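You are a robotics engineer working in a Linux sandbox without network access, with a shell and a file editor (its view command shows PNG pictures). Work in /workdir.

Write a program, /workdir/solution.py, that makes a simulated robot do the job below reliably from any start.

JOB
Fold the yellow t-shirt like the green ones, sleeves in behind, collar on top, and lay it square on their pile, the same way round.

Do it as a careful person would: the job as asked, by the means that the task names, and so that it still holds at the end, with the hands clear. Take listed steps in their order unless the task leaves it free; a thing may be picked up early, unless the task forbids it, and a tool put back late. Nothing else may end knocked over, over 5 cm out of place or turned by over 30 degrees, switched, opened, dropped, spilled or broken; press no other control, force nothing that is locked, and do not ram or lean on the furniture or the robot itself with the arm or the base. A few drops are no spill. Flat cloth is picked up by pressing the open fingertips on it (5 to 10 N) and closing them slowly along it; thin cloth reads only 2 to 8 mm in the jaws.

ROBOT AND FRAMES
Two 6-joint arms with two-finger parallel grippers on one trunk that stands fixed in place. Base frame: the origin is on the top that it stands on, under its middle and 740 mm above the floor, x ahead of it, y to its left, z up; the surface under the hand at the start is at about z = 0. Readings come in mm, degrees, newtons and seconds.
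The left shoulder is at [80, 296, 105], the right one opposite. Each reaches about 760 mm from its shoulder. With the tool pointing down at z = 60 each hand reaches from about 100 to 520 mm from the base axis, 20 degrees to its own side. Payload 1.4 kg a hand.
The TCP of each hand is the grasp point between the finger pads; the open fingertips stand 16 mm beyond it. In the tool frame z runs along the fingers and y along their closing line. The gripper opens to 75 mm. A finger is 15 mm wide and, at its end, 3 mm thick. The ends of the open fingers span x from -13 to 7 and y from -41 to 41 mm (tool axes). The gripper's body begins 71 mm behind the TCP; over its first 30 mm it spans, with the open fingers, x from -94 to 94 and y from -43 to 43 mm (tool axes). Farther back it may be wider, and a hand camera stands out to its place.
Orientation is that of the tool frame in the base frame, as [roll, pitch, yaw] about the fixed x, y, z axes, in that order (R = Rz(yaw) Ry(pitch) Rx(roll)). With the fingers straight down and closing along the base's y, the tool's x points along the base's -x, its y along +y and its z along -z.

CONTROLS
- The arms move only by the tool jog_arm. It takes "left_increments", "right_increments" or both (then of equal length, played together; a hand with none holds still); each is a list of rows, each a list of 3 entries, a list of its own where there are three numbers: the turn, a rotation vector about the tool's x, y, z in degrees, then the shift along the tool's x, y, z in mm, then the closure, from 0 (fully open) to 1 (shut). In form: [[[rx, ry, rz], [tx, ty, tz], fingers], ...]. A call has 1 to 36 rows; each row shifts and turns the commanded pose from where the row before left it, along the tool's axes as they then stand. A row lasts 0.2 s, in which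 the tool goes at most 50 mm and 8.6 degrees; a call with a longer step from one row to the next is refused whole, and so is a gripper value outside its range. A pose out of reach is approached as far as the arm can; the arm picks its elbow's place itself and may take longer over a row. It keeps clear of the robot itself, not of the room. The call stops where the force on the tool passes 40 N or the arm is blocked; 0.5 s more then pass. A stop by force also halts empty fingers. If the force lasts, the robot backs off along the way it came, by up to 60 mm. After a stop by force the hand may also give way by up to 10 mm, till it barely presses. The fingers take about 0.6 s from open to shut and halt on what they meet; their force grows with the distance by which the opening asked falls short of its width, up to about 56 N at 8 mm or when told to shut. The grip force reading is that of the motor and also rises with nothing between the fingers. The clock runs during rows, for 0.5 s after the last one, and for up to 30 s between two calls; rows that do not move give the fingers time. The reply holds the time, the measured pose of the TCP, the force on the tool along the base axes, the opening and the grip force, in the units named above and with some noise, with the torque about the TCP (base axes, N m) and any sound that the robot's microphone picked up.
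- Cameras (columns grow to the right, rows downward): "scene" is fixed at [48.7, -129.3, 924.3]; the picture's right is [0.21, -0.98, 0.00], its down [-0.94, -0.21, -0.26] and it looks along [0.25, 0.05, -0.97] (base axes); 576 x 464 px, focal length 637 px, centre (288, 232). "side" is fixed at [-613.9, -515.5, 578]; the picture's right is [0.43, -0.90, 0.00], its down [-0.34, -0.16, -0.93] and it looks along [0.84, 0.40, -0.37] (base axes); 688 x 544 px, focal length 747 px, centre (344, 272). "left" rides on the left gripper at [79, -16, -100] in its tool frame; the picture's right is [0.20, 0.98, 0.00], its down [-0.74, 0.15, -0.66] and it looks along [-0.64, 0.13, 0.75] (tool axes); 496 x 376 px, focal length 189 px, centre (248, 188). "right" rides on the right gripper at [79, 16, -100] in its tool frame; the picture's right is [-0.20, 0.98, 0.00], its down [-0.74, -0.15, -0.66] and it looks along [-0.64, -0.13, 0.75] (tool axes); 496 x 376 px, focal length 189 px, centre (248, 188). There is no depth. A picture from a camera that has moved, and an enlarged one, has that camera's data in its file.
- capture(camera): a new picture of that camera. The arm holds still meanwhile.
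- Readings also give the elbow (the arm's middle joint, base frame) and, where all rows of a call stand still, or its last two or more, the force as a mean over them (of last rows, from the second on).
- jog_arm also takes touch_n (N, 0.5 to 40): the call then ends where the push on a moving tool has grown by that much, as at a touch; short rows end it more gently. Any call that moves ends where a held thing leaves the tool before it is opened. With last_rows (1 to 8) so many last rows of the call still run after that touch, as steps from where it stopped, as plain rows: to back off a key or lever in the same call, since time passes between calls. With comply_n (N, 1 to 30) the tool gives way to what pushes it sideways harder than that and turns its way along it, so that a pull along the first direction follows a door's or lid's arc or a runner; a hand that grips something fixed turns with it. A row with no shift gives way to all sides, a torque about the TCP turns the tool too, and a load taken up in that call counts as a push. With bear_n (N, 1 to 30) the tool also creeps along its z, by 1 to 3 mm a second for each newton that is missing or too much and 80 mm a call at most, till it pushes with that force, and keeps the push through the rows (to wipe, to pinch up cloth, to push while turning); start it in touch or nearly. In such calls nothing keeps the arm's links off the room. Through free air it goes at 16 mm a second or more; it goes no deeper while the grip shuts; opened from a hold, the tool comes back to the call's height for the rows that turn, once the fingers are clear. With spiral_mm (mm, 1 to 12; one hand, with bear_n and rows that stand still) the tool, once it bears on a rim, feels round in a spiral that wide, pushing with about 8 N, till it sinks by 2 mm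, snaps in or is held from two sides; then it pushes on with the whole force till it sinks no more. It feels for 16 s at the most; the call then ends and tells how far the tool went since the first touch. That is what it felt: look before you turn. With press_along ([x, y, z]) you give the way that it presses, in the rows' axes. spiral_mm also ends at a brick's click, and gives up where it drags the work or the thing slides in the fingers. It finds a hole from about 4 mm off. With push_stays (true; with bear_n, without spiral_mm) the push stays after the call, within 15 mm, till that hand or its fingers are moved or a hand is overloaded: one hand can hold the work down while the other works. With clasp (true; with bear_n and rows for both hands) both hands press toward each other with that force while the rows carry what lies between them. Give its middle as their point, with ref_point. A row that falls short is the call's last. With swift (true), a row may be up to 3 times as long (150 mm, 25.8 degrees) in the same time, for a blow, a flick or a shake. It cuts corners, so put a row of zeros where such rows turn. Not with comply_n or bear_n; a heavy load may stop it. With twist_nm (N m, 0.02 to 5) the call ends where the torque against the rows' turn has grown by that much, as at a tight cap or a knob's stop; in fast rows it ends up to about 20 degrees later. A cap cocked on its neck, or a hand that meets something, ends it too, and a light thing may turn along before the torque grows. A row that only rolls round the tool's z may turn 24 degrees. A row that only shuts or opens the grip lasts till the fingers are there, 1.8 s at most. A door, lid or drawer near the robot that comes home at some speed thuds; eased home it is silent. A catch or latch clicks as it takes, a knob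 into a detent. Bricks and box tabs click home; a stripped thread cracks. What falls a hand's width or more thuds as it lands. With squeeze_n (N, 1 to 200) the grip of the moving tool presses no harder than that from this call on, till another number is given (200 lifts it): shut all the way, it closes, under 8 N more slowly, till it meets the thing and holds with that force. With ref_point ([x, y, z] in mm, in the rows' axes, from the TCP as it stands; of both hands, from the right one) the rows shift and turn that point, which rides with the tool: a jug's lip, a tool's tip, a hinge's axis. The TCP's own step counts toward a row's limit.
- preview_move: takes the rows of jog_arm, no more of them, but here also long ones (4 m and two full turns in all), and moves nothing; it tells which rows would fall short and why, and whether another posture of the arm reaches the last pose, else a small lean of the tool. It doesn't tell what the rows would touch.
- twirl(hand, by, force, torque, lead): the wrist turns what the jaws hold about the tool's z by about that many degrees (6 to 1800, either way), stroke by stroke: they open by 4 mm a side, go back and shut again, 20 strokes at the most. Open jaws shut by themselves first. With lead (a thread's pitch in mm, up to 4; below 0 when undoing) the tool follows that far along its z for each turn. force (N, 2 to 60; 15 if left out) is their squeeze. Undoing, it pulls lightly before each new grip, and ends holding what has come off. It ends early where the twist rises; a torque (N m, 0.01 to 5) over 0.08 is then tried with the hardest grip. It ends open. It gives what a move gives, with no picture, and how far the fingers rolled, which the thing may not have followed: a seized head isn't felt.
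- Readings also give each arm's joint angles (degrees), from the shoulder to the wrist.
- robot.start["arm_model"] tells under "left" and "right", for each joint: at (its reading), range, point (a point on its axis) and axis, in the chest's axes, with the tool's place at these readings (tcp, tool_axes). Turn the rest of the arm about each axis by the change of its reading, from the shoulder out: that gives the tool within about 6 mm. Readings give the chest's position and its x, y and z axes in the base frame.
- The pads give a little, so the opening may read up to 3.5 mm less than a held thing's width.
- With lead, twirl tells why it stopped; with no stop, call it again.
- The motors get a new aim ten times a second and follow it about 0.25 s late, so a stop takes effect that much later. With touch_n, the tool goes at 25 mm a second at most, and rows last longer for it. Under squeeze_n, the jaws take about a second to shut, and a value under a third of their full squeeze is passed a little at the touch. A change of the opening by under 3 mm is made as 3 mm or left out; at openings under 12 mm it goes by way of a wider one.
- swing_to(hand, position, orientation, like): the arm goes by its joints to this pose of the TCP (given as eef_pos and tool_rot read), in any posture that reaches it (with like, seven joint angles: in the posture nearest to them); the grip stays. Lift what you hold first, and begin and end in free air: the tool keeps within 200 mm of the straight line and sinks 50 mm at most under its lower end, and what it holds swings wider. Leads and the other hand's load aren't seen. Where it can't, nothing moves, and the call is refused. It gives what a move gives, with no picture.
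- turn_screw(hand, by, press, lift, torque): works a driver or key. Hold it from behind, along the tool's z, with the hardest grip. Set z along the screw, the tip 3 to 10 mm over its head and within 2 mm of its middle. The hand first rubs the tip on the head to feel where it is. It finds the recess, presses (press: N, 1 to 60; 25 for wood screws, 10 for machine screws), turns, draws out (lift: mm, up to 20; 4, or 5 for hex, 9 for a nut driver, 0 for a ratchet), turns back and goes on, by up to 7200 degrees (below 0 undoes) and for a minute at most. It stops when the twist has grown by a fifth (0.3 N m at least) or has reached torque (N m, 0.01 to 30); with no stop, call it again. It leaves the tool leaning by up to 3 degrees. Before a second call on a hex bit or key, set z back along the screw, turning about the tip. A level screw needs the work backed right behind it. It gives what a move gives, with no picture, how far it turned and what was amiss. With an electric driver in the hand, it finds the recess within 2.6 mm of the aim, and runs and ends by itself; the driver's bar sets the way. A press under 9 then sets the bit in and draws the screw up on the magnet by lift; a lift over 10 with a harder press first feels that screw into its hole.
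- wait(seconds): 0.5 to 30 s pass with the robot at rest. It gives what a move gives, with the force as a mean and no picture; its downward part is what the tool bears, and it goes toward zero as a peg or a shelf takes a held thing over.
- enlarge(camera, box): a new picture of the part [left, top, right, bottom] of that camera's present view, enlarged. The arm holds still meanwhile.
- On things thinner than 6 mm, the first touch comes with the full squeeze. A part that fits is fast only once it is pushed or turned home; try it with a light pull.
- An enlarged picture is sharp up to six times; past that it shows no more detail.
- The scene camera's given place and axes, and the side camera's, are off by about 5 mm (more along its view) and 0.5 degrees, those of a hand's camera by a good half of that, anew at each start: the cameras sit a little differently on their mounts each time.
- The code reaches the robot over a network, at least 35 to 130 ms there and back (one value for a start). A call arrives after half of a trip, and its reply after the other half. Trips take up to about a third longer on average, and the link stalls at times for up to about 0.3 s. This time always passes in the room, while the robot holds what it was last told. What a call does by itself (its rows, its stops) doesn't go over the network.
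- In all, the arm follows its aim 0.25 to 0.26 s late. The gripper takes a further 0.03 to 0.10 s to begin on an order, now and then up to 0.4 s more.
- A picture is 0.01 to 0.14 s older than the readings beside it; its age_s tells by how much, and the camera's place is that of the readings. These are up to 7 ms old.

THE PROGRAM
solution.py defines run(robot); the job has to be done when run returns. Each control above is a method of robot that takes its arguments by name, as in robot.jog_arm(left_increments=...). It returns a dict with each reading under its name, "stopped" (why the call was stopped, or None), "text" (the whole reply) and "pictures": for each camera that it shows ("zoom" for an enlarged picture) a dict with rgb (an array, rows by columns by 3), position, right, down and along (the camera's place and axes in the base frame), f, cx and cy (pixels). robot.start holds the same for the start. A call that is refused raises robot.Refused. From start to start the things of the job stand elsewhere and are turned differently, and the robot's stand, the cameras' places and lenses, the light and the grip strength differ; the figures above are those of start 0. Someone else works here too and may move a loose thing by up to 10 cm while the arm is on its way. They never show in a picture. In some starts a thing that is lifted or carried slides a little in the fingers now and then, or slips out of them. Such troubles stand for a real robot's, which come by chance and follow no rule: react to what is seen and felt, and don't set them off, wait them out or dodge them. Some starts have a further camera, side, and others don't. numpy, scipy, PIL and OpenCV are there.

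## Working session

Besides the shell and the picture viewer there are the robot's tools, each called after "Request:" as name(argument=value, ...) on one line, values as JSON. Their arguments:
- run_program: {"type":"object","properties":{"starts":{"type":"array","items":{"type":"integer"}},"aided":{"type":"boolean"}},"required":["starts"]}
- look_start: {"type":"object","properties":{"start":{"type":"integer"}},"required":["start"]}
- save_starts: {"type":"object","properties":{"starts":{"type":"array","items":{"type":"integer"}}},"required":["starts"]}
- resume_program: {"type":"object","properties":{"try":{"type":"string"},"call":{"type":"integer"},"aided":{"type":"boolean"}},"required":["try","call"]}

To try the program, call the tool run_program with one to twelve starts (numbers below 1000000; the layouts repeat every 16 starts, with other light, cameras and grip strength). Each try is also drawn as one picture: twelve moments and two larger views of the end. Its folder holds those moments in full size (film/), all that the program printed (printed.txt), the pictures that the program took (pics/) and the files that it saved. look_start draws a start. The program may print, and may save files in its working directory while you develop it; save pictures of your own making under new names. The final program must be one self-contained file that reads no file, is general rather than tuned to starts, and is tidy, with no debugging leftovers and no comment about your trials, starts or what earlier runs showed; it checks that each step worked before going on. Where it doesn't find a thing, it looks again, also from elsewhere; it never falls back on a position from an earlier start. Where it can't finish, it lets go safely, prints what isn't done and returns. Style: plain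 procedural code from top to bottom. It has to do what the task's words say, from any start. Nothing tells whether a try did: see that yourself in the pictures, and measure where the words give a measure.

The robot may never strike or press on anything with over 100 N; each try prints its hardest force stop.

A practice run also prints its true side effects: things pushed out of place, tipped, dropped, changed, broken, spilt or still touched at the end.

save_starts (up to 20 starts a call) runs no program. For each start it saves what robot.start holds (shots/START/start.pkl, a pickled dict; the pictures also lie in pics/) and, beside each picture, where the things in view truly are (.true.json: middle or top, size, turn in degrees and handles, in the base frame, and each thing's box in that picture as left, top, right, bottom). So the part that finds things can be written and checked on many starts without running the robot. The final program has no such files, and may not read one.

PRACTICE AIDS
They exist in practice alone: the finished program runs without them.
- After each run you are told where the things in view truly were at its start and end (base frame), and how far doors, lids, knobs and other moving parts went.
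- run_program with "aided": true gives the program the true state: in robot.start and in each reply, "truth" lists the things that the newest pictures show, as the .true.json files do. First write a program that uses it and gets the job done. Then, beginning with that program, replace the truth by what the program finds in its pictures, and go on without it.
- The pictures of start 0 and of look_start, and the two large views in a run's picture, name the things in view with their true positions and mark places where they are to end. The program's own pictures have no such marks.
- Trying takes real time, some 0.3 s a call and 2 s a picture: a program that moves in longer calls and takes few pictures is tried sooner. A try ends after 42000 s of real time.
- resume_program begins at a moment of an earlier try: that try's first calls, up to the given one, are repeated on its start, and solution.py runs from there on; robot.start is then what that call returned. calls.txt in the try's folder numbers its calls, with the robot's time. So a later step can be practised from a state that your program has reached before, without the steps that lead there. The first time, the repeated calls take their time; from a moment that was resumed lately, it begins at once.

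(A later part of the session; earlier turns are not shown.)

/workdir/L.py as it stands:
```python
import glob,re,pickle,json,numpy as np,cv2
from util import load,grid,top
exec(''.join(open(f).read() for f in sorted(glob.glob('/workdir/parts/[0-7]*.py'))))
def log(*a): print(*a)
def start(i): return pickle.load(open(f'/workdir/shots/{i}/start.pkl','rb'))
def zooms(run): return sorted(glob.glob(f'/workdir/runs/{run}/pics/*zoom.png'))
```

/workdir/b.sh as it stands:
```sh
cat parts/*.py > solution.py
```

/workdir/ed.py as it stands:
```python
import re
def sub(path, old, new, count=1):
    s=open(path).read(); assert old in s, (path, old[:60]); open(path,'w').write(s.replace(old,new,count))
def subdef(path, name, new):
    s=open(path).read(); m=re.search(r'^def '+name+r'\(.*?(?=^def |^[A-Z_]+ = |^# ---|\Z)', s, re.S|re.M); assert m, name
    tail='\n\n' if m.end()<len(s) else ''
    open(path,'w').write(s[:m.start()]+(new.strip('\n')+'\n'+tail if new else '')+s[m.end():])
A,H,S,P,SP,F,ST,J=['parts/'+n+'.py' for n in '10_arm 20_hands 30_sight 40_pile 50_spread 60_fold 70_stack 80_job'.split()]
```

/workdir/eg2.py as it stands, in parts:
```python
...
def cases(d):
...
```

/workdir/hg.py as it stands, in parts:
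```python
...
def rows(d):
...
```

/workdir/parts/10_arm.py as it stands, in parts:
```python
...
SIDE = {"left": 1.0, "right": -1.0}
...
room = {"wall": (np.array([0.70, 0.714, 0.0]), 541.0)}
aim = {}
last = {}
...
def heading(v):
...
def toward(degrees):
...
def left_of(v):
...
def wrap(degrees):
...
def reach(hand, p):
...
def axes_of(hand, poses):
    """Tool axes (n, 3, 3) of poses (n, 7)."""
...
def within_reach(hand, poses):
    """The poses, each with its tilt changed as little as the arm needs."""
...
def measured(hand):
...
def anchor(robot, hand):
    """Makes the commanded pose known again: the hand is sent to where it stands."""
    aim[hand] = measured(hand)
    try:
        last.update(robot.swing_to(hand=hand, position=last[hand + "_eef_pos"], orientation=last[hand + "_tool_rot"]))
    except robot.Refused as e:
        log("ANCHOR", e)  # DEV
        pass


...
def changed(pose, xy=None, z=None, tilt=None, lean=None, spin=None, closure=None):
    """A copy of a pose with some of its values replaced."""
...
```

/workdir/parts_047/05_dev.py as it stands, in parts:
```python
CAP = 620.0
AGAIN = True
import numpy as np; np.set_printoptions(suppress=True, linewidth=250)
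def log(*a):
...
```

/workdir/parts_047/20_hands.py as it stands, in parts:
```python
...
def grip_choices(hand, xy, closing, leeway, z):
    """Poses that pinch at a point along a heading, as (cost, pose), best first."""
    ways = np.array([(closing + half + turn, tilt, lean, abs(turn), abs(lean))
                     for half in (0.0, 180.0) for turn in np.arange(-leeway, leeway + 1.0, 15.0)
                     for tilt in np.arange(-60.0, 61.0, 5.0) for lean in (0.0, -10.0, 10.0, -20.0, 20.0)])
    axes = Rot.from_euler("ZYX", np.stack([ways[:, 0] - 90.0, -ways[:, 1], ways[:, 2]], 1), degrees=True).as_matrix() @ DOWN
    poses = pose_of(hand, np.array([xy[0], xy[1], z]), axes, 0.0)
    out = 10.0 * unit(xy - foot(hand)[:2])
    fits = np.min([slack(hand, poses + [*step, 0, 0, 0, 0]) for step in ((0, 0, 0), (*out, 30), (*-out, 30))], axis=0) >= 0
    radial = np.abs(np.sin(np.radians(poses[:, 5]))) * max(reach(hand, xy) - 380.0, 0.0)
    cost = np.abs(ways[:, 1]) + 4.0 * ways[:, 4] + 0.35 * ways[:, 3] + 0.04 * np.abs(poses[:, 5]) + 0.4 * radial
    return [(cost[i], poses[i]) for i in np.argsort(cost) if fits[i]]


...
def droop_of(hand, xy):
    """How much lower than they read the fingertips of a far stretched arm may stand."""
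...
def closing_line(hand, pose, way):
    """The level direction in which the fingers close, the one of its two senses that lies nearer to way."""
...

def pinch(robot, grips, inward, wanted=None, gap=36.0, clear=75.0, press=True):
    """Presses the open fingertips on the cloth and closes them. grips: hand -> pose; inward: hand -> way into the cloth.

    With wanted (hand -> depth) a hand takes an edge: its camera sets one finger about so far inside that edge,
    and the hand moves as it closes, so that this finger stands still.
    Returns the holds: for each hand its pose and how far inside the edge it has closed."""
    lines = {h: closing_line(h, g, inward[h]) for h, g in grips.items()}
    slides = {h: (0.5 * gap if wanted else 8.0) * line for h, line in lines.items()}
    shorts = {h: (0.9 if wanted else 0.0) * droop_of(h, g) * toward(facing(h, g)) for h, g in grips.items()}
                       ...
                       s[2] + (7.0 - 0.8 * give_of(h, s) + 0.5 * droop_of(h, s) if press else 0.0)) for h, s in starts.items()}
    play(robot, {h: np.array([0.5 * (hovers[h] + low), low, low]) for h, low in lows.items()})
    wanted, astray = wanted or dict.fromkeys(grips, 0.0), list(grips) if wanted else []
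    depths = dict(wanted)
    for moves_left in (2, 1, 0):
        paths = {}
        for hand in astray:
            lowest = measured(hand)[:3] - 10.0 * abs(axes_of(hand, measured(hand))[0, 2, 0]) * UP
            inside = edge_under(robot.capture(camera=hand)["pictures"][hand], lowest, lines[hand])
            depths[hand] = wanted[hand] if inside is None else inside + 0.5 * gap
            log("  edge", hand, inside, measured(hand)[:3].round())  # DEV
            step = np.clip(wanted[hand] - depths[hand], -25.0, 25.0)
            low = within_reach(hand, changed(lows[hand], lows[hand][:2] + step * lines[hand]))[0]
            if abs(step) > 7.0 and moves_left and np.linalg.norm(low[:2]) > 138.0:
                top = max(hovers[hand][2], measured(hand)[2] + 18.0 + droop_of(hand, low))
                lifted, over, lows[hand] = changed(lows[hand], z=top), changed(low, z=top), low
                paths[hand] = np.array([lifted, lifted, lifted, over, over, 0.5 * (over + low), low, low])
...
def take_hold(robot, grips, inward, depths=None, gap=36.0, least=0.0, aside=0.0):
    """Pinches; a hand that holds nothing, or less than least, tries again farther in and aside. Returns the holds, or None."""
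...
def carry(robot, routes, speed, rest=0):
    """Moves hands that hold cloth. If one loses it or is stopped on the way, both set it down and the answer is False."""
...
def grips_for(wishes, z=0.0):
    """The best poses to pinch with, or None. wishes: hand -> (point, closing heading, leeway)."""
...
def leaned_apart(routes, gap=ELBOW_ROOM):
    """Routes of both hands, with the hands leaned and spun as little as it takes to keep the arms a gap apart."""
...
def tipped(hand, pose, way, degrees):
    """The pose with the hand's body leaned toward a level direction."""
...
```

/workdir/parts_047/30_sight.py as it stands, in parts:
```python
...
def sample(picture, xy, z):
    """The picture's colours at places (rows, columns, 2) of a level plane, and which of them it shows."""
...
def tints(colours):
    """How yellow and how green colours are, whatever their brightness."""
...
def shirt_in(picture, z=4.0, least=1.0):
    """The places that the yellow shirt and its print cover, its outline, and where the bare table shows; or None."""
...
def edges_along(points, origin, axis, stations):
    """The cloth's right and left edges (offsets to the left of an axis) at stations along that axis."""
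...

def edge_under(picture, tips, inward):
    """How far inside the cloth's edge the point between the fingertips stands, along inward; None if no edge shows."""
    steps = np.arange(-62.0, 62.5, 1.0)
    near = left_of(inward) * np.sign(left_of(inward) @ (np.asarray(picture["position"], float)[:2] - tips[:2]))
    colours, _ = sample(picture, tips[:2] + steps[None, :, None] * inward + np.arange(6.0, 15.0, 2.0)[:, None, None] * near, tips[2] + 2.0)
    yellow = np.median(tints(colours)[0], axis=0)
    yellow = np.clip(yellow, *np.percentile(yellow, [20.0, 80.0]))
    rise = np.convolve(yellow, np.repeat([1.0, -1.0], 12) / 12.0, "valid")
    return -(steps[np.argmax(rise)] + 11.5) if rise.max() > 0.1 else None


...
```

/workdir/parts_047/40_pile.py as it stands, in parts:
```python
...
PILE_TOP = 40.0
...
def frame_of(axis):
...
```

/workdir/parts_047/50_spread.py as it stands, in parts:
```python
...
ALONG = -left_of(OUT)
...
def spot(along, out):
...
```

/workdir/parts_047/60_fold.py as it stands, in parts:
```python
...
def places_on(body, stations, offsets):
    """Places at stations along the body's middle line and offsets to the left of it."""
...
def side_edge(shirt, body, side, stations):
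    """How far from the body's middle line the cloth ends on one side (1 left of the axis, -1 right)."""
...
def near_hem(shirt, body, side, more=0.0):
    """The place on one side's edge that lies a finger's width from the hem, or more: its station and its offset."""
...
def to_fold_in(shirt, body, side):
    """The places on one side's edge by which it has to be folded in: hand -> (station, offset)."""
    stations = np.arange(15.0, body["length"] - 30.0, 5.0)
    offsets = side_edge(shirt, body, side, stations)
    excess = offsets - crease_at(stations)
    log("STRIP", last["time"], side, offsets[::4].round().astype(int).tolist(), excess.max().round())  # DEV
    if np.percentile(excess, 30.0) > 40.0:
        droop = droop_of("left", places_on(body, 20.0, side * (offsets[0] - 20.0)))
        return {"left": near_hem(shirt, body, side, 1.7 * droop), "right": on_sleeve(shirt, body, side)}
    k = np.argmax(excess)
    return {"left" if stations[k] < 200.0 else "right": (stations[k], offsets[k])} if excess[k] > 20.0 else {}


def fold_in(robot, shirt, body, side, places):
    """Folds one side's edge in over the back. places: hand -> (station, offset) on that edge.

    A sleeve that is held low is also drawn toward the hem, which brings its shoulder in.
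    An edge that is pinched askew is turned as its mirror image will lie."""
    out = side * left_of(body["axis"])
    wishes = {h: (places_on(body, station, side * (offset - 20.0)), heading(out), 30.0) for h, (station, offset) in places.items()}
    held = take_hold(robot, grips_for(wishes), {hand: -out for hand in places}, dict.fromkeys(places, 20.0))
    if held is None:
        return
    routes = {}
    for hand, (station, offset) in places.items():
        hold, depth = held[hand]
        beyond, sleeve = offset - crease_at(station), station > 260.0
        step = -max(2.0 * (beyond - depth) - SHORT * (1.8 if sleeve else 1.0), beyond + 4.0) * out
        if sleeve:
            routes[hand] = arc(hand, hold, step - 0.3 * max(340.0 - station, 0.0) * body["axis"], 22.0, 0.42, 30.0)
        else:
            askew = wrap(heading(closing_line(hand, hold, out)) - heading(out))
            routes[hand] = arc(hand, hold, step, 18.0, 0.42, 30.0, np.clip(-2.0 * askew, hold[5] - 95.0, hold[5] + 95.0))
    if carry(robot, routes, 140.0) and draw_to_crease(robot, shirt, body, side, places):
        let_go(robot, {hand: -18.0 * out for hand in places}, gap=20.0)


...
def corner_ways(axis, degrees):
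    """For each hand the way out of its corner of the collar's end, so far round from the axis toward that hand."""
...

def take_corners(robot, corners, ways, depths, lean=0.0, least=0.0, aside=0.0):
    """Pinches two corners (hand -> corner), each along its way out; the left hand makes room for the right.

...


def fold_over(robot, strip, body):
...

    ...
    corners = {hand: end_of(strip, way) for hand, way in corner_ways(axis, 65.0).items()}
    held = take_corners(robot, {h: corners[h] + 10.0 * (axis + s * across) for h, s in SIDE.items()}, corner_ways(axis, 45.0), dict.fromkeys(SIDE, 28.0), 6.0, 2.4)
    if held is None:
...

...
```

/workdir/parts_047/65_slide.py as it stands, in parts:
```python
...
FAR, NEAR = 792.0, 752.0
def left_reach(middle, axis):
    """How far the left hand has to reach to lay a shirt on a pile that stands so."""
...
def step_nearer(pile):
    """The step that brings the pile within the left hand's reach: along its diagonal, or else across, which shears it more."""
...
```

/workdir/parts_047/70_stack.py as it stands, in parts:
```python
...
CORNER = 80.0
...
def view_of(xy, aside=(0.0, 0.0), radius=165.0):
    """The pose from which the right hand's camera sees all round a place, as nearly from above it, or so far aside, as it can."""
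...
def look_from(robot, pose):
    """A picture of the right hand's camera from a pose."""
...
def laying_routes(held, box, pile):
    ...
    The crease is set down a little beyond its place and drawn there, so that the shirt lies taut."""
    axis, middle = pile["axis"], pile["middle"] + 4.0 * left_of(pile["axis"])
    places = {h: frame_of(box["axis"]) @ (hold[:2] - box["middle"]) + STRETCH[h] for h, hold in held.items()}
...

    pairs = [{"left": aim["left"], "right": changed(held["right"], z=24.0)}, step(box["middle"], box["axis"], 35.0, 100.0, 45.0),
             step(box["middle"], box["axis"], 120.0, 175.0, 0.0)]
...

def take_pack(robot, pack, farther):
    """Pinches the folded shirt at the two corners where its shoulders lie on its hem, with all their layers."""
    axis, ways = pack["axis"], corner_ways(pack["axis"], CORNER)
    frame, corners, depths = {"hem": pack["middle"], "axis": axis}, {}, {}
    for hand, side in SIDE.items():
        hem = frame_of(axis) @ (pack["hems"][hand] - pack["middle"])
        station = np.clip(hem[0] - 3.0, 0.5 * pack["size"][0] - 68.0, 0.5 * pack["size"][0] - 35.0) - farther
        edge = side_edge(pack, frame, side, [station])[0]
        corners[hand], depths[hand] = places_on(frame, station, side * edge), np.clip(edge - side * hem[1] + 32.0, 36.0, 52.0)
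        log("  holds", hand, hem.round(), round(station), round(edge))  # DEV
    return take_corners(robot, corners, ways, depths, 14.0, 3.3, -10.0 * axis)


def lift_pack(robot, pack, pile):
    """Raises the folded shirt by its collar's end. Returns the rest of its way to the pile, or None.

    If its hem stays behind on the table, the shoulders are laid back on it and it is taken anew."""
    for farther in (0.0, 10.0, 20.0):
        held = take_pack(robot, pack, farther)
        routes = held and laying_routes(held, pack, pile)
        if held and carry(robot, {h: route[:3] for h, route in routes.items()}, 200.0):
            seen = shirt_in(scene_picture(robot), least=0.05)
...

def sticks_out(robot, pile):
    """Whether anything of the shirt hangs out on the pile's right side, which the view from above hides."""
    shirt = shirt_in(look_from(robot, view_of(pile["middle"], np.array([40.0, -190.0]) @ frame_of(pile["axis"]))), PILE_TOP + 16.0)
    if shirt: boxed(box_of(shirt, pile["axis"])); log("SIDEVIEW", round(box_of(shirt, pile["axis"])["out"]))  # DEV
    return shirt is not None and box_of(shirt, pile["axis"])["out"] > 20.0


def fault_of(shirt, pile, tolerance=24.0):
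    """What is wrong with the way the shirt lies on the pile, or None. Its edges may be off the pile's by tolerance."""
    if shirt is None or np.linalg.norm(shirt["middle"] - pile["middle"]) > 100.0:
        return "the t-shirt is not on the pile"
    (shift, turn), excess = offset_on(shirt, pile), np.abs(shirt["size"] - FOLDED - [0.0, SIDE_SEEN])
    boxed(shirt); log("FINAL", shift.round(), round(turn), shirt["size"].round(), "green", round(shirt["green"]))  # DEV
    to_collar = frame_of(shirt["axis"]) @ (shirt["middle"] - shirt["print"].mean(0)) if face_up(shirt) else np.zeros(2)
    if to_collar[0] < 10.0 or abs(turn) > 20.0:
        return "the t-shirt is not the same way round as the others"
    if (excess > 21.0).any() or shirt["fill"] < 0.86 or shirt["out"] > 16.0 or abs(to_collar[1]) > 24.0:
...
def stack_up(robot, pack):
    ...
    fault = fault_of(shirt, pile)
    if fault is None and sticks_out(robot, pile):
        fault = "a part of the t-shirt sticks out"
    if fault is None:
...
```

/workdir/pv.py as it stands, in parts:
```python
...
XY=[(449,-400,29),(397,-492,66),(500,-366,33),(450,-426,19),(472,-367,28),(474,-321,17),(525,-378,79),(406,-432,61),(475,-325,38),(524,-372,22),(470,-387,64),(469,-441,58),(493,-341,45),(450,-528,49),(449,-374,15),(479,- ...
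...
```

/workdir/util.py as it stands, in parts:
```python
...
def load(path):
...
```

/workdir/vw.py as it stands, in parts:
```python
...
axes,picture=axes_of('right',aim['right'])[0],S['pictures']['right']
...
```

View /workdir/v/a.png

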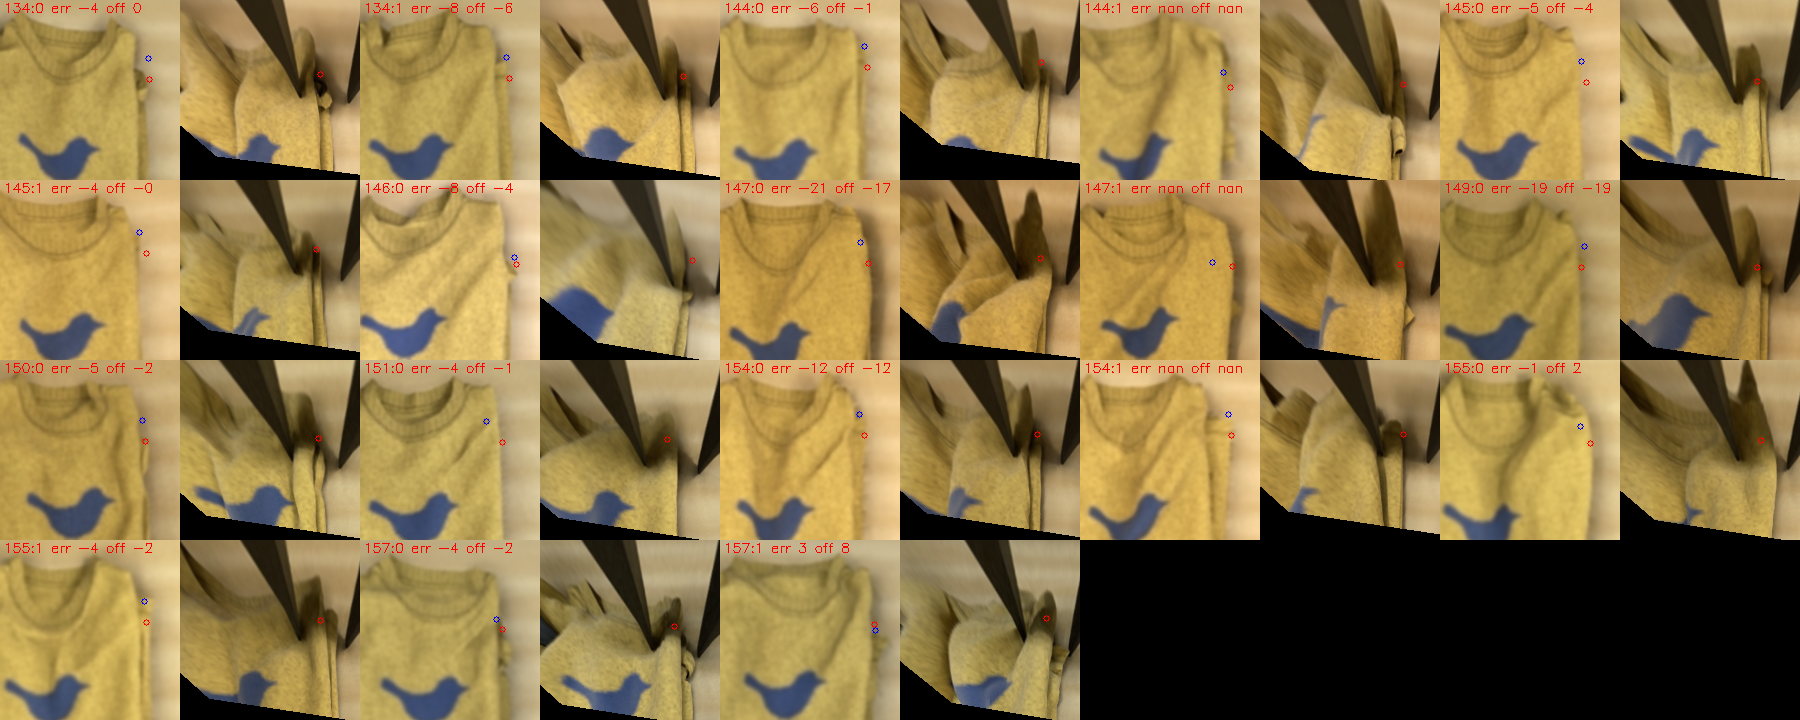

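```bash
cd /workdir && python - <<'E'
from eg2 import *
def eu(picture, tips, inward, rows):
    steps = np.arange(-62.0, 62.5, 1.0)
    near = left_of(inward) * np.sign(left_of(inward) @ (np.asarray(picture["position"], float)[:2] - tips[:2]))
    colours, _ = sample(picture, tips[:2] + steps[None, :, None] * inward + rows[:, None, None] * near, tips[2] + 2.0)
    yellow = np.median(tints(colours)[0], axis=0)
    yellow = np.clip(yellow, *np.percentile(yellow, [20.0, 80.0]))
    rise = np.convolve(yellow, np.repeat([1.0, -1.0], 12) / 12.0, "valid")
    return -(steps[np.argmax(rise)] + 11.5) if rise.max() > 0.1 else np.nan, near
for hand in SIDE:
  for d in sorted(glob.glob('runs/047_*')):
    for c in cases(d):
        if not c['first'] or c['hand']!=hand: continue
        w=-corner_ways(c['axis'],CORNER)[hand]; w2=-corner_ways(c['axis'],90.)[hand]; p=load(c['f'])
        print(hand[0],c['name'],c['e'],[int(np.nan_to_num(eu(p,c['tips'],w,np.arange(a,b,2.))[0],nan=99)) for a,b in ((6,15),(14,30),(20,40))],[int(np.nan_to_num(eu(p,c['tips'],w2,np.arange(a,b,2.))[0],nan=99)) for a,b in ((6,15),(14,30),(20,40),(10,50))],round(eu(p,c['tips'],w,np.arange(6,15,2.))[1]@c['axis']),c['tips'][2])
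E
```

```text
l 134:0 17.5 [16, 13, 12] [18, 17, 17, 17] -1 14.0
l 134:1 6.5 [5, 3, 2] [7, 7, 7, 7] -1 8.0
l 144:0 7.5 [7, 5, 2] [9, 8, 7, 7] -1 8.0
l 144:1 7.5 [7, 7, 5] [9, 10, 10, 10] -1 9.0
l 145:0 9.5 [9, 8, 7] [11, 12, 11, 11] -1 6.0
l 145:1 8.5 [8, 8, 7] [10, 12, 12, 12] -1 7.0
l 146:0 3.5 [3, 1, 0] [5, 5, 5, 5] -1 8.0
l 147:0 -0.5 [0, -2, -2] [1, 0, 2, 2] -1 6.0
l 147:1 8.5 [8, 6, 4] [9, 9, 8, 8] -1 6.0
l 149:0 19.5 [19, 18, 18] [20, 22, 23, 23] -1 5.0
l 150:0 3.5 [4, 5, 4] [6, 8, 9, 9] -1 8.0
l 151:0 8.5 [8, 6, 5] [9, 10, 10, 10] -1 6.0
l 154:0 11.5 [11, 10, 9] [13, 14, 14, 14] -1 6.0
l 154:1 7.5 [7, 6, 5] [9, 9, 10, 10] -1 6.0
l 155:0 11.5 [11, 10, 9] [13, 14, 14, 14] -1 4.0
l 155:1 3.5 [2, 4, 5] [4, 8, 10, 10] -1 5.0
l 157:0 1.5 [1, 0, 0] [3, 3, 4, 4] -1 9.0
l 157:1 3.5 [3, 4, 3] [5, 8, 9, 8] -1 9.0
r 134:0 11.5 [12, 6, 2] [12, 9, 7, 8] -1 11.0
r 134:1 8.5 [8, 2, 0] [9, 6, 5, 6] -1 10.0
r 144:0 6.5 [6, 2, 0] [7, 6, 5, 5] -1 9.0
r 144:1 -0.5 [1, -4, -5] [0, 0, 0, 0] -1 9.0
r 145:0 8.5 [8, 5, 3] [10, 8, 8, 8] -1 10.0
r 145:1 None [99, 1, 0] [4, 4, 4, 4] -1 10.0
r 146:0 None [99, -5, -12] [99, -1, -6, -6] -1 11.0
r 147:0 29.5 [31, 8, 2] [-37, 10, 7, 7] -1 8.0
r 147:1 None [99, 3, 3] [99, 6, 8, 10] -1 9.0
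r 149:0 11.5 [12, 8, 4] [13, 11, 10, 10] -1 10.0
r 150:0 7.5 [7, 3, 0] [8, 7, 4, 4] -1 10.0
r 151:0 15.5 [15, 11, 6] [17, 14, 10, 10] -1 13.0
r 154:0 None [10, -1, -3] [7, 2, 2, 2] -1 12.0
r 154:1 None [10, -6, -9] [10, -2, -3, -3] -1 11.0
r 155:0 34.5 [14, 13, 11] [33, 16, 16, 16] -1 10.0
r 155:1 32.5 [35, 13, 8] [31, 16, 14, 14] -1 10.0
r 157:0 17.5 [15, 17, 15] [-25, 21, 20, 19] -1 9.0
r 157:1 19.5 [12, 19, 16] [15, 22, 18, 17] -1 9.0
```

```bash
cd /workdir && python - <<'E'
from ed import *
sub(H,'''for half in (0.0, 180.0) for turn in np.arange(-leeway, leeway + 1.0, 15.0)''','''for half in (0.0, 180.0) for turn in np.unique(np.linspace(-leeway, leeway, 13))''')
sub(H,'''4.0 * ways[:, 4] + 0.35 * ways[:, 3] +''','''4.0 * ways[:, 4] + 32.0 * ways[:, 3] / (leeway + 1.0) +''')
sub(H,'''def pinch(robot, grips, inward, wanted=None, gap=36.0, clear=75.0, press=True):''','''def pinch(robot, grips, inward, wanted=None, gap=36.0, clear=75.0, press=True):''')
sub(H,'''lowest, lines[hand])''','''lowest, lines[hand], gap)''')
sub(S,'''def edge_under(picture, tips, inward):
    """How far inside the cloth's edge the point between the fingertips stands, along inward; None if no edge shows."""''','''def edge_under(picture, tips, inward, gap):
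    """How far inside the cloth's edge the point between the fingertips stands, along inward; None if no edge shows.

    Fingers that stand a wide gap apart throw their shadow on the edge, which is then sought farther beside them."""''')
sub(S,'''    colours, _ = sample(picture, tips[:2] + steps[None, :, None] * inward + np.arange(6.0, 15.0, 2.0)[:, None, None] * near, tips[2] + 2.0)''','''    beside = np.arange(14.0, 32.0, 2.0) if gap > 51.0 else np.arange(6.0, 15.0, 2.0)
    colours, _ = sample(picture, tips[:2] + steps[None, :, None] * inward + beside[:, None, None] * near, tips[2] + 2.0)''')
sub(F,'''        droop = droop_of("left", places_on(body, 20.0, side * (offsets[0] - 20.0)))
        return {"left": near_hem(shirt, body, side, 1.7 * droop), "right"''','''        droop = droop_of("left", places_on(body, 20.0, side * (offsets[0] - 20.0)))
        return {"left": near_hem(shirt, body, side, 0.9 * droop), "right"''')
sub(F,'heading(out), 30.0) for h, (station','heading(out), 24.0) for h, (station')
subdef(F,'take_corners','''
def take_shoulders(robot, corners, ways):
    """Pinches the strip's two shoulders (hand -> corner), each along its way out; the left hand makes room for the right."""
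    held = {}
    for hand in SIDE:
        grips = grips_for({hand: (corners[hand] - 28.0 * ways[hand], heading(ways[hand]), 0.0)}, 2.0)
        grips = grips and {hand: within_reach(hand, tipped(hand, grips[hand], ways[hand], 6.0))[0]}
        hold = take_hold(robot, grips, {hand: -ways[hand]}, {hand: 28.0}, 44.0, 2.4)
        if hold is None:
            return None
        held[hand] = hold[hand][0]
        if hand == "left" and not carry(robot, {hand: [changed(held[hand], z=20.0, tilt=50.0, lean=-8.0)]}, 200.0):
            return None
    return held
''')
sub(F,'''take_corners(robot, {h: corners[h] + 10.0 * (axis + s * across) for h, s in SIDE.items()}, corner_ways(axis, 45.0), dict.fromkeys(SIDE, 28.0), 6.0, 2.4)''','''take_shoulders(robot, {h: corners[h] + 10.0 * (axis + s * across) for h, s in SIDE.items()}, corner_ways(axis, 45.0))''')
subdef(ST,'take_pack','''
def take_pack(robot, pack, farther):
    """Pinches the folded shirt at the two corners where its shoulders lie on its hem. Returns the holds, or None.

    With the hands leaned outward, their outer fingers scoop up the lowest layer too."""
    axis, ways = pack["axis"], corner_ways(pack["axis"], CORNER)
    frame, grips, depths = {"hem": pack["middle"], "axis": axis}, {}, {}
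    for hand, side in SIDE.items():
        hem = frame_of(axis) @ (pack["hems"][hand] - pack["middle"])
        station = np.clip(hem[0] - 6.0, 0.5 * pack["size"][0] - 70.0, 0.5 * pack["size"][0] - 38.0) - farther
        edge = side_edge(pack, frame, side, [station])[0]
        depths[hand] = np.clip(edge - side * hem[1] + 32.0, 36.0, 48.0)
        grip = grips_for({hand: (places_on(frame, station, side * edge) - depths[hand] * ways[hand], heading(ways[hand]), 0.0)}, 2.0)
        if grip is None:
            return None
        grips[hand] = [tipped(hand, grip[hand], ways[hand], 16.0)]
        log("  holds", hand, hem.round(), round(station), round(edge))  # DEV
    grips = {h: route[0] for h, route in leaned_apart(grips, 30.0).items()}
    held = take_hold(robot, grips, {h: -way for h, way in ways.items()}, depths, max(depths.values()) + 16.0, 4.0, -8.0 * axis)
    return held and {h: hold for h, (hold, _) in held.items()}
''')
sub(ST,'''pairs = [{"left": aim["left"], "right": changed(held["right"], z=24.0)}, step''','''pairs = [{h: changed(hold, z=24.0) for h, hold in held.items()}, step''')
sub(ST,'pile["middle"] + 4.0 * left_of','pile["middle"] + 10.0 * left_of')
sub('parts/05_dev.py','CAP = 620.0\nAGAIN = True','CAP = 250.0\nAGAIN = False')
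E
python - <<'E'
from L import *
out=ALONG
for t,n in ((344,395),(354,405),(360,410),(365,415),(370,420),(375,400)):
  xy=spot(t,n); o=[]
  for hd in (-6,-3,0,3,6):
    c=grip_choices('left',xy,heading(out)+hd,24.0,0.0)
    p=c[0][1]; o.append((round(wrap(heading(closing_line('left',p,out))-heading(out)-hd)),p[3:6].round().astype(int).tolist(),round(np.degrees(np.arcsin(axes_of('left',p)[0,2,1])))))
  print(t,n,round(reach('left',xy)),o)
E
```

```text
344 395 530 [(-8, [13, 22, 122], 0), (-12, [13, 21, 123], 0), (-16, [14, 21, 124], 0), (-20, [14, 21, 125], 0), (-20, [13, 22, 122], 0)]
354 405 542 [(-8, [19, 30, 125], 0), (-12, [17, 25, 125], 0), (-16, [17, 25, 126], 0), (-16, [19, 30, 124], 0), (-20, [19, 30, 125], 0)]
360 410 549 [(-8, [19, 30, 125], 0), (-12, [20, 29, 127], 0), (-16, [20, 29, 128], 0), (-16, [22, 34, 126], 0), (-20, [19, 30, 125], 0)]
365 415 555 [(-8, [23, 34, 128], 0), (-12, [24, 33, 129], 0), (-11, [18, 14, 119], 9), (-16, [23, 34, 127], 0), (-20, [23, 34, 128], 0)]
370 420 562 [(-24, [32, 26, -36], 0), (-12, [24, 33, 129], 0), (-12, [20, 18, 120], 9), (-16, [21, 17, 121], 9), (-20, [21, 17, 122], 9)]
375 400 561 [(-24, [31, 27, -38], 0), (-12, [21, 17, 121], 9), (-16, [23, 33, 128], 0), (-20, [24, 33, 129], 0), (-20, [20, 18, 120], 9)]
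```

```bash
cd /workdir && cat tr.py | head -30; python - <<'E'
from L import *
from pv import XY
s=start(0); last.update(s); aim['right']=measured('right')
axes, picture = axes_of("right", aim["right"])[0], s['pictures']["right"]
room["right lens"] = {**picture, "position": (np.asarray(picture["position"], float) - aim["right"][:3]) @ axes, **{k: np.asarray(picture[k], float) @ axes for k in ("right", "down", "along")}}
for k in range(16):
    x,y,hd=XY[k]; p={'middle':np.array([x,y],float),'axis':toward(hd)}
    if left_reach(p['middle'],p['axis'])>FAR: p['middle']=p['middle']+step_nearer(p)
    F=frame_of(p['axis']); o=[]
    for v in (view_of(p['middle']),view_of(p['middle']+np.array([0,-70.])@F,np.array([-60,-110.])@F,130.),view_of(p['middle']+np.array([0,-70.])@F,np.array([-60,-160.])@F,120.)):
        c=v[:3]+axes_of('right',v)[0]@room['right lens']['position']
        o.append(((F@(c[:2]-p['middle'])).round().astype(int).tolist(),round(c[2]),v[3:6].astype(int).tolist()))
    print(k,o)
E
```

```text
# tr.py BATCHGLOB: on-pile measure against truth
import glob,re,json,sys,numpy as np
np.set_printoptions(suppress=True,linewidth=200)
for d in sorted(glob.glob(f'runs/{sys.argv[1]}_*')):
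    L=open(d+'/log.txt').read().split('\n'); g=None; tr=None; seen=set(); x=None
    for i,l in enumerate(L):
        if l.startswith('   green'):
            c=json.loads(l[9:].split(']')[0]+']')
            if c[2]>20: g=(np.array(c[:2]),float(l.split(']')[1].split()[0]))
        if l.startswith('   truth'): tr=(i,json.loads(l.split()[1]))
        if l.startswith('PILE'): x=np.array([float(v) for v in l.split('[')[1].split(']')[0].split()])
        if l.startswith('FINAL') and tr and i-tr[0]<6 and tr[0] not in seen:
            seen.add(tr[0]); a=np.radians(g[1]); F=np.array([[np.cos(a),np.sin(a)],[-np.sin(a),np.cos(a)]])
            C=(np.array(tr[1][4])[:,:2]-g[0])@F.T; N=(np.array(tr[1][1])[:2]-g[0])@F.T
            C=C[np.argsort(C[:,0])]; cr=C[:2][np.argsort(C[:2,1])]; co=C[2:][np.argsort(C[2:,1])]
            print(d[5:].replace('start',''),l[6:].split('green')[0],'| crease',cr.round().astype(int).tolist(),'collar',co.round().astype(int).tolist(),'neck',N.round(),'top',tr[1][3],'pile err',((x[:2]-g[0])@F.T).round(),round(x[2]-g[1]))
0 [([-104, 136], 548, [60, 15, 105]), ([-70, -48], 459, [45, 15, 105]), ([-137, -183], 310, [30, 15, -105])]
1 [([57, 157], 541, [60, 0, 105]), ([-104, -124], 368, [30, 30, 105]), ([-70, -157], 368, [30, 30, 105])]
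2 [([-135, 46], 437, [45, -15, -105]), ([-121, -93], 409, [45, 30, 105]), ([-142, -95], 425, [45, 0, -105])]
3 [([-85, 105], 548, [60, 15, 105]), ([-126, -102], 464, [45, 30, 105]), ([-97, -145], 368, [30, 30, 105])]
4 [([-138, 36], 437, [45, -15, -105]), ([-125, -97], 409, [45, 30, 105]), ([-89, -142], 368, [30, 30, 105])]
5 [([-95, 6], 459, [45, 15, 105]), ([-91, -187], 368, [30, 30, 105]), ([-79, -199], 368, [30, 30, 105])]
6 [([-26, 170], 548, [60, 15, 105]), ([-77, -6], 459, [45, 15, 105]), ([-42, -78], 362, [30, 15, 105])]
7 [([-97, 105], 437, [45, -15, -105]), ([-108, -128], 368, [30, 30, 105]), ([-94, -124], 368, [30, 30, 105])]
8 [([-86, 39], 459, [45, 15, 105]), ([-118, -90], 409, [45, 30, 105]), ([-131, -145], 368, [30, 30, 105])]
9 [([-141, 20], 437, [45, -15, -105]), ([-134, -105], 409, [45, 30, 105]), ([-120, -118], 409, [45, 30, 105])]
10 [([-61, 73], 459, [45, 15, 105]), ([-127, -89], 368, [30, 30, 105]), ([-24, -100], 362, [30, 15, 105])]
11 [([-66, 66], 459, [45, 15, 105]), ([-134, -97], 368, [30, 30, 105]), ([-35, -99], 362, [30, 15, 105])]
12 [([-79, 50], 459, [45, 15, 105]), ([-108, -84], 409, [45, 30, 105]), ([-103, -114], 332, [30, 0, -105])]
13 [([9, 166], 541, [60, 0, 105]), ([-100, -80], 409, [45, 30, 105]), ([-97, -74], 409, [45, 30, 105])]
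14 [([-143, 7], 437, [45, -15, -105]), ([-86, -186], 368, [30, 30, 105]), ([-76, -197], 368, [30, 30, 105])]
15 [([-115, 84], 437, [45, -15, -105]), ([-60, -18], 459, [45, 15, 105]), ([-93, -73], 409, [45, 30, 105])]
```

```bash
cd /workdir && python - <<'E'
from ed import *
subdef(ST,'sticks_out','''
def sticks_out(robot, pile):
    """Whether anything of the shirt hangs out on the pile's right side, which the view from above hides."""
    frame = frame_of(pile["axis"])
    view = view_of(pile["middle"] + np.array([0.0, -70.0]) @ frame, np.array([-60.0, -160.0]) @ frame, 120.0)
    shirt = shirt_in(look_from(robot, view), PILE_TOP + 16.0)
    if shirt is None:
        return False
    stations = np.arange(-140.0, 141.0, 4.0)
    edge = -edges_along(shirt["points"], pile["middle"], pile["axis"], stations)[:, 0]
    stations, edge = stations[np.isfinite(edge)], edge[np.isfinite(edge)]
    slope = np.clip(np.median((edge[15:] - edge[:-15]) / 60.0), -0.2, 0.2)
    bulge = edge - slope * stations - np.median(edge - slope * stations)
    log("SIDEVIEW", round(bulge.max()), round(np.median(edge)), bulge[::3].round().astype(int).tolist())  # DEV
    return bulge.max() > 17.0
''')
sub(ST,'''    if fault is None and sticks_out(robot, pile):
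        fault = "a part of the t-shirt sticks out"''','''    if shirt and sticks_out(robot, pile):
        fault = fault or "a part of the t-shirt sticks out"''')
E
sh b.sh; python -c "import solution"; python tp.py 0 5 6n 13n 2>&1 | cut -c1-250
```

```text
{'left': [320.0, 96.0, 4.0, 17.0, -5.0, -74.0, 1.0], 'right': [394.0, 24.0, 4.0, 13.0, 19.0, -9.0, 1.0]} [71.87972931] [15.68578512]
0 [ 449. -400.] 746 [[11, 23, 37, 59, 9, 9, 10, 8, 6], [26, 5, 3, 3, 3, 1, 2, 7, 10]] path [np.float64(6.3), np.float64(0.1)] arms 47.0 40 [735, 734, 728, 729, 732]
5 [ 474. -321.] 714 [[11, 23, 37, 58, 60, 62, 49, 20, 11], [26, 5, 3, 1, 2, 2, 1, 5, 13]] path [np.float64(10.9), np.float64(0.1)] arms 47.0 37 [643, 643, 661, 683, 696]
6n [ 479. -278.] 750 [[11, 23, 37, 34, 1, 3, 32, 18, 6], [26, 5, 3, 2, 5, 6, 4, 7, 13]] path [np.float64(4.8), np.float64(1.0)] arms 37.0 43 [761, 757, 699, 652, 629]
13n [ 466. -349.] 746 [[11, 23, 37, 49, 3, 6, 3, 40, 30], [26, 5, 3, 2, 4, 2, 4, 6, 10]] path [np.float64(4.8), np.float64(0.2)] arms 47.0 40 [744, 742, 712, 692, 684]
```

Request:
run_program(starts=[160,162,163,164,165,168,169,172,174,175,166,173], aided=true)

```text
start 160: the program ran to its end; ended at 180 s after 110 calls; force stops 0; side effects: none; picture: runs/048_start160/film.png
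truly, at the start (base frame, mm): yellow stamped t-shirt middle [228.0, -173.0, 30.0], its own corners (two of the hem, then the upper outer ends) [[195.0, -189.0, 2.0], [161.0, -141.0, 2.0], [174.0, -181.0, 23.0], [252.0, -148.0, 2.0]], the middle of its top edge [207.0, -104.0, 2.0], 21% lying open; folded green t-shirt middle [449.0, -400.0, 31.0], turned -61.0 degrees; folded green t-shirt middle [455.0, -392.0, 10.0], turned -63.0 degrees
truly, at the end (base frame, mm): yellow stamped t-shirt middle [448.0, -411.0, 56.0], its own corners (two of the hem, then the upper outer ends) [[491.0, -333.0, 50.0], [506.0, -403.0, 50.0], [448.0, -419.0, 52.0], [409.0, -319.0, 39.0]], the middle of its top edge [529.0, -336.0, 43.0], 28% lying open; folded green t-shirt middle [449.0, -400.0, 31.0], turned -61.0 degrees; folded green t-shirt middle [455.0, -392.0, 10.0], turned -63.0 degrees
The t-shirt lies folded on the pile.

start 162: the program ran to its end; ended at 261 s after 121 calls; force stops 0; side effects: none; picture: runs/048_start162/film.png
truly, at the start (base frame, mm): yellow stamped t-shirt middle [228.0, -173.0, 30.0], its own corners (two of the hem, then the upper outer ends) [[195.0, -189.0, 2.0], [161.0, -141.0, 2.0], [174.0, -181.0, 23.0], [252.0, -148.0, 2.0]], the middle of its top edge [207.0, -104.0, 2.0], 21% lying open; folded green t-shirt middle [500.0, -366.0, 31.0], turned -57.0 degrees; folded green t-shirt middle [508.0, -360.0, 10.0], turned -60.0 degrees
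truly, at the end (base frame, mm): yellow stamped t-shirt middle [284.0, 19.0, 11.0], its own corners (two of the hem, then the upper outer ends) [[332.0, 219.0, 2.0], [516.0, 39.0, 2.0], [360.0, -175.0, 14.0], [126.0, 52.0, 7.0]], the middle of its top edge [241.0, 38.0, 18.0], 60% lying open; folded green t-shirt middle [500.0, -366.0, 31.0], turned -57.0 degrees; folded green t-shirt middle [508.0, -360.0, 10.0], turned -60.0 degrees
Not done: time cap

start 163: the program ran to its end; ended at 253 s after 138 calls; force stops 0; side effects: none; picture: runs/048_start163/film.png
truly, at the start (base frame, mm): yellow stamped t-shirt middle [228.0, -173.0, 30.0], its own corners (two of the hem, then the upper outer ends) [[195.0, -189.0, 2.0], [161.0, -141.0, 2.0], [174.0, -181.0, 23.0], [252.0, -148.0, 2.0]], the middle of its top edge [207.0, -104.0, 2.0], 21% lying open; folded green t-shirt middle [450.0, -426.0, 31.0], turned -71.0 degrees; folded green t-shirt middle [453.0, -417.0, 10.0], turned -73.0 degrees
truly, at the end (base frame, mm): yellow stamped t-shirt middle [291.0, 9.0, 6.0], its own corners (two of the hem, then the upper outer ends) [[564.0, 49.0, 3.0], [341.0, 268.0, 7.0], [68.0, 65.0, 15.0], [340.0, -161.0, 1.0]], the middle of its top edge [159.0, -133.0, 4.0], 90% lying open; folded green t-shirt middle [450.0, -426.0, 31.0], turned -71.0 degrees; folded green t-shirt middle [453.0, -417.0, 10.0], turned -73.0 degrees
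Not done: time cap

start 164: the program ran to its end; ended at 259 s after 123 calls; force stops 0; side effects: none; picture: runs/048_start164/film.png
truly, at the start (base frame, mm): yellow stamped t-shirt middle [228.0, -173.0, 30.0], its own corners (two of the hem, then the upper outer ends) [[195.0, -189.0, 2.0], [161.0, -141.0, 2.0], [174.0, -181.0, 23.0], [252.0, -148.0, 2.0]], the middle of its top edge [207.0, -104.0, 2.0], 21% lying open; folded green t-shirt middle [472.0, -367.0, 31.0], turned -62.0 degrees; folded green t-shirt middle [478.0, -359.0, 10.0], turned -64.0 degrees
truly, at the end (base frame, mm): yellow stamped t-shirt middle [212.0, -98.0, 18.0], its own corners (two of the hem, then the upper outer ends) [[290.0, -172.0, 91.0], [111.0, 10.0, 26.0], [77.0, 15.0, 9.0], [277.0, -254.0, 1.0]], the middle of its top edge [250.0, -95.0, 2.0], 30% lying open; folded green t-shirt middle [472.0, -367.0, 31.0], turned -62.0 degrees; folded green t-shirt middle [478.0, -359.0, 10.0], turned -64.0 degrees
Not done: time cap

start 165: the program ran to its end; ended at 188 s after 115 calls; force stops 0; side effects: none; picture: runs/048_start165/film.png
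truly, at the start (base frame, mm): yellow stamped t-shirt middle [228.0, -173.0, 30.0], its own corners (two of the hem, then the upper outer ends) [[195.0, -189.0, 2.0], [161.0, -141.0, 2.0], [174.0, -181.0, 23.0], [252.0, -148.0, 2.0]], the middle of its top edge [207.0, -104.0, 2.0], 21% lying open; folded green t-shirt middle [474.0, -321.0, 31.0], turned -73.0 degrees; folded green t-shirt middle [477.0, -312.0, 10.0], turned -76.0 degrees
truly, at the end (base frame, mm): yellow stamped t-shirt middle [460.0, -318.0, 56.0], its own corners (two of the hem, then the upper outer ends) [[523.0, -279.0, 50.0], [531.0, -316.0, 50.0], [500.0, -334.0, 50.0], [432.0, -231.0, 24.0]], the middle of its top edge [561.0, -278.0, 43.0], 28% lying open; folded green t-shirt middle [474.0, -321.0, 31.0], turned -73.0 degrees; folded green t-shirt middle [477.0, -312.0, 10.0], turned -76.0 degrees
The t-shirt lies folded on the pile.

start 168: the program ran to its end; ended at 259 s after 144 calls; force stops 0; side effects: none; picture: runs/048_start168/film.png
truly, at the start (base frame, mm): yellow stamped t-shirt middle [228.0, -173.0, 30.0], its own corners (two of the hem, then the upper outer ends) [[195.0, -189.0, 2.0], [161.0, -141.0, 2.0], [174.0, -181.0, 23.0], [252.0, -148.0, 2.0]], the middle of its top edge [207.0, -104.0, 2.0], 21% lying open; folded green t-shirt middle [475.0, -325.0, 31.0], turned -52.0 degrees; folded green t-shirt middle [485.0, -320.0, 10.0], turned -54.0 degrees
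truly, at the end (base frame, mm): yellow stamped t-shirt middle [295.0, 1.0, 8.0], its own corners (two of the hem, then the upper outer ends) [[441.0, 181.0, 16.0], [472.0, 113.0, 11.0], [255.0, -91.0, 20.0], [178.0, -16.0, 22.0]], the middle of its top edge [143.0, -128.0, 2.0], 50% lying open; folded green t-shirt middle [475.0, -325.0, 31.0], turned -52.0 degrees; folded green t-shirt middle [485.0, -320.0, 10.0], turned -54.0 degrees
Not done: time cap

start 169: the program ran to its end; ended at 257 s after 148 calls; force stops 0; side effects: none; picture: runs/048_start169/film.png
truly, at the start (base frame, mm): yellow stamped t-shirt middle [228.0, -173.0, 30.0], its own corners (two of the hem, then the upper outer ends) [[195.0, -189.0, 2.0], [161.0, -141.0, 2.0], [174.0, -181.0, 23.0], [252.0, -148.0, 2.0]], the middle of its top edge [207.0, -104.0, 2.0], 21% lying open; folded green t-shirt middle [524.0, -372.0, 31.0], turned -68.0 degrees; folded green t-shirt middle [528.0, -362.0, 10.0], turned -71.0 degrees
truly, at the end (base frame, mm): yellow stamped t-shirt middle [285.0, 40.0, 11.0], its own corners (two of the hem, then the upper outer ends) [[372.0, -206.0, 13.0], [491.0, 51.0, 2.0], [216.0, 243.0, 4.0], [333.0, 69.0, 1.0]], the middle of its top edge [136.0, 120.0, 2.0], 53% lying open; folded green t-shirt middle [524.0, -372.0, 31.0], turned -68.0 degrees
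Not done: time cap

start 172: the program ran to its end; ended at 266 s after 148 calls; force stops 0; side effects: none; picture: runs/048_start172/film.png
truly, at the start (base frame, mm): yellow stamped t-shirt middle [228.0, -173.0, 30.0], its own corners (two of the hem, then the upper outer ends) [[195.0, -189.0, 2.0], [161.0, -141.0, 2.0], [174.0, -181.0, 23.0], [252.0, -148.0, 2.0]], the middle of its top edge [207.0, -104.0, 2.0], 21% lying open; folded green t-shirt middle [493.0, -341.0, 31.0], turned -45.0 degrees; folded green t-shirt middle [498.0, -332.0, 10.0], turned -48.0 degrees
truly, at the end (base frame, mm): yellow stamped t-shirt middle [310.0, 42.0, 8.0], its own corners (two of the hem, then the upper outer ends) [[383.0, -138.0, 7.0], [363.0, -53.0, 14.0], [73.0, 92.0, 17.0], [505.0, 114.0, 1.0]], the middle of its top edge [277.0, 201.0, 2.0], 70% lying open; folded green t-shirt middle [493.0, -341.0, 31.0], turned -45.0 degrees; folded green t-shirt middle [498.0, -332.0, 10.0], turned -48.0 degrees
Not done: time cap

start 174: the program ran to its end; ended at 259 s after 144 calls; force stops 0; side effects: none; picture: runs/048_start174/film.png
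truly, at the start (base frame, mm): yellow stamped t-shirt middle [228.0, -173.0, 30.0], its own corners (two of the hem, then the upper outer ends) [[195.0, -189.0, 2.0], [161.0, -141.0, 2.0], [174.0, -181.0, 23.0], [252.0, -148.0, 2.0]], the middle of its top edge [207.0, -104.0, 2.0], 21% lying open; folded green t-shirt middle [449.0, -374.0, 31.0], turned -75.0 degrees; folded green t-shirt middle [453.0, -366.0, 10.0], turned -77.0 degrees
truly, at the end (base frame, mm): yellow stamped t-shirt middle [407.0, 179.0, 18.0], its own corners (two of the hem, then the upper outer ends) [[610.0, 10.0, 24.0], [525.0, 108.0, 2.0], [249.0, 257.0, 15.0], [361.0, 158.0, 6.0]], the middle of its top edge [284.0, 288.0, 17.0], 33% lying open; folded green t-shirt middle [449.0, -374.0, 31.0], turned -75.0 degrees; folded green t-shirt middle [453.0, -366.0, 10.0], turned -77.0 degrees
Not done: time cap

start 175: the program ran to its end; ended at 187 s after 115 calls; force stops 0; side effects: none; picture: runs/048_start175/film.png
truly, at the start (base frame, mm): yellow stamped t-shirt middle [228.0, -173.0, 30.0], its own corners (two of the hem, then the upper outer ends) [[195.0, -189.0, 2.0], [161.0, -141.0, 2.0], [174.0, -181.0, 23.0], [252.0, -148.0, 2.0]], the middle of its top edge [207.0, -104.0, 2.0], 21% lying open; folded green t-shirt middle [479.0, -364.0, 31.0], turned -40.0 degrees; folded green t-shirt middle [482.0, -350.0, 10.0], turned -42.0 degrees
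truly, at the end (base frame, mm): yellow stamped t-shirt middle [467.0, -374.0, 55.0], its own corners (two of the hem, then the upper outer ends) [[482.0, -292.0, 54.0], [563.0, -372.0, 58.0], [496.0, -378.0, 48.0], [464.0, -411.0, 49.0]], the middle of its top edge [530.0, -285.0, 45.0], 28% lying open; folded green t-shirt middle [479.0, -364.0, 31.0], turned -40.0 degrees; folded green t-shirt middle [482.0, -350.0, 10.0], turned -42.0 degrees
The t-shirt lies folded on the pile.

start 166: the program ran to its end; ended at 281 s after 170 calls; force stops 0; side effects: none; picture: runs/048_start166/film.png
truly, at the start (base frame, mm): yellow stamped t-shirt middle [228.0, -173.0, 30.0], its own corners (two of the hem, then the upper outer ends) [[195.0, -189.0, 2.0], [161.0, -141.0, 2.0], [174.0, -181.0, 23.0], [252.0, -148.0, 2.0]], the middle of its top edge [207.0, -104.0, 2.0], 21% lying open; folded green t-shirt middle [525.0, -378.0, 31.0], turned -11.0 degrees; folded green t-shirt middle [524.0, -370.0, 10.0], turned -14.0 degrees
truly, at the end (base frame, mm): yellow stamped t-shirt middle [294.0, -38.0, 13.0], its own corners (two of the hem, then the upper outer ends) [[224.0, 67.0, 27.0], [410.0, 94.0, 2.0], [311.0, 129.0, 7.0], [260.0, -245.0, 37.0]], the middle of its top edge [345.0, -122.0, 2.0], 40% lying open; folded green t-shirt middle [534.0, -396.0, 31.0], turned -17.0 degrees; folded green t-shirt middle [532.0, -382.0, 10.0], turned -18.0 degrees
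Not done: time cap

start 173: the program ran to its end; ended at 280 s after 177 calls; force stops 0; side effects: none; picture: runs/048_start173/film.png
truly, at the start (base frame, mm): yellow stamped t-shirt middle [228.0, -173.0, 30.0], its own corners (two of the hem, then the upper outer ends) [[195.0, -189.0, 2.0], [161.0, -141.0, 2.0], [174.0, -181.0, 23.0], [252.0, -148.0, 2.0]], the middle of its top edge [207.0, -104.0, 2.0], 21% lying open; folded green t-shirt middle [450.0, -528.0, 31.0], turned -41.0 degrees; folded green t-shirt middle [453.0, -515.0, 10.0], turned -43.0 degrees
truly, at the end (base frame, mm): yellow stamped t-shirt middle [283.0, 29.0, 13.0], its own corners (two of the hem, then the upper outer ends) [[398.0, -192.0, 11.0], [470.0, 2.0, 2.0], [232.0, 187.0, 3.0], [275.0, 4.0, 1.0]], the middle of its top edge [152.0, 131.0, 7.0], 44% lying open; folded green t-shirt middle [465.0, -505.0, 31.0], turned -56.0 degrees; folded green t-shirt middle [483.0, -491.0, 10.0], turned -55.0 degrees
Not done: time cap
```

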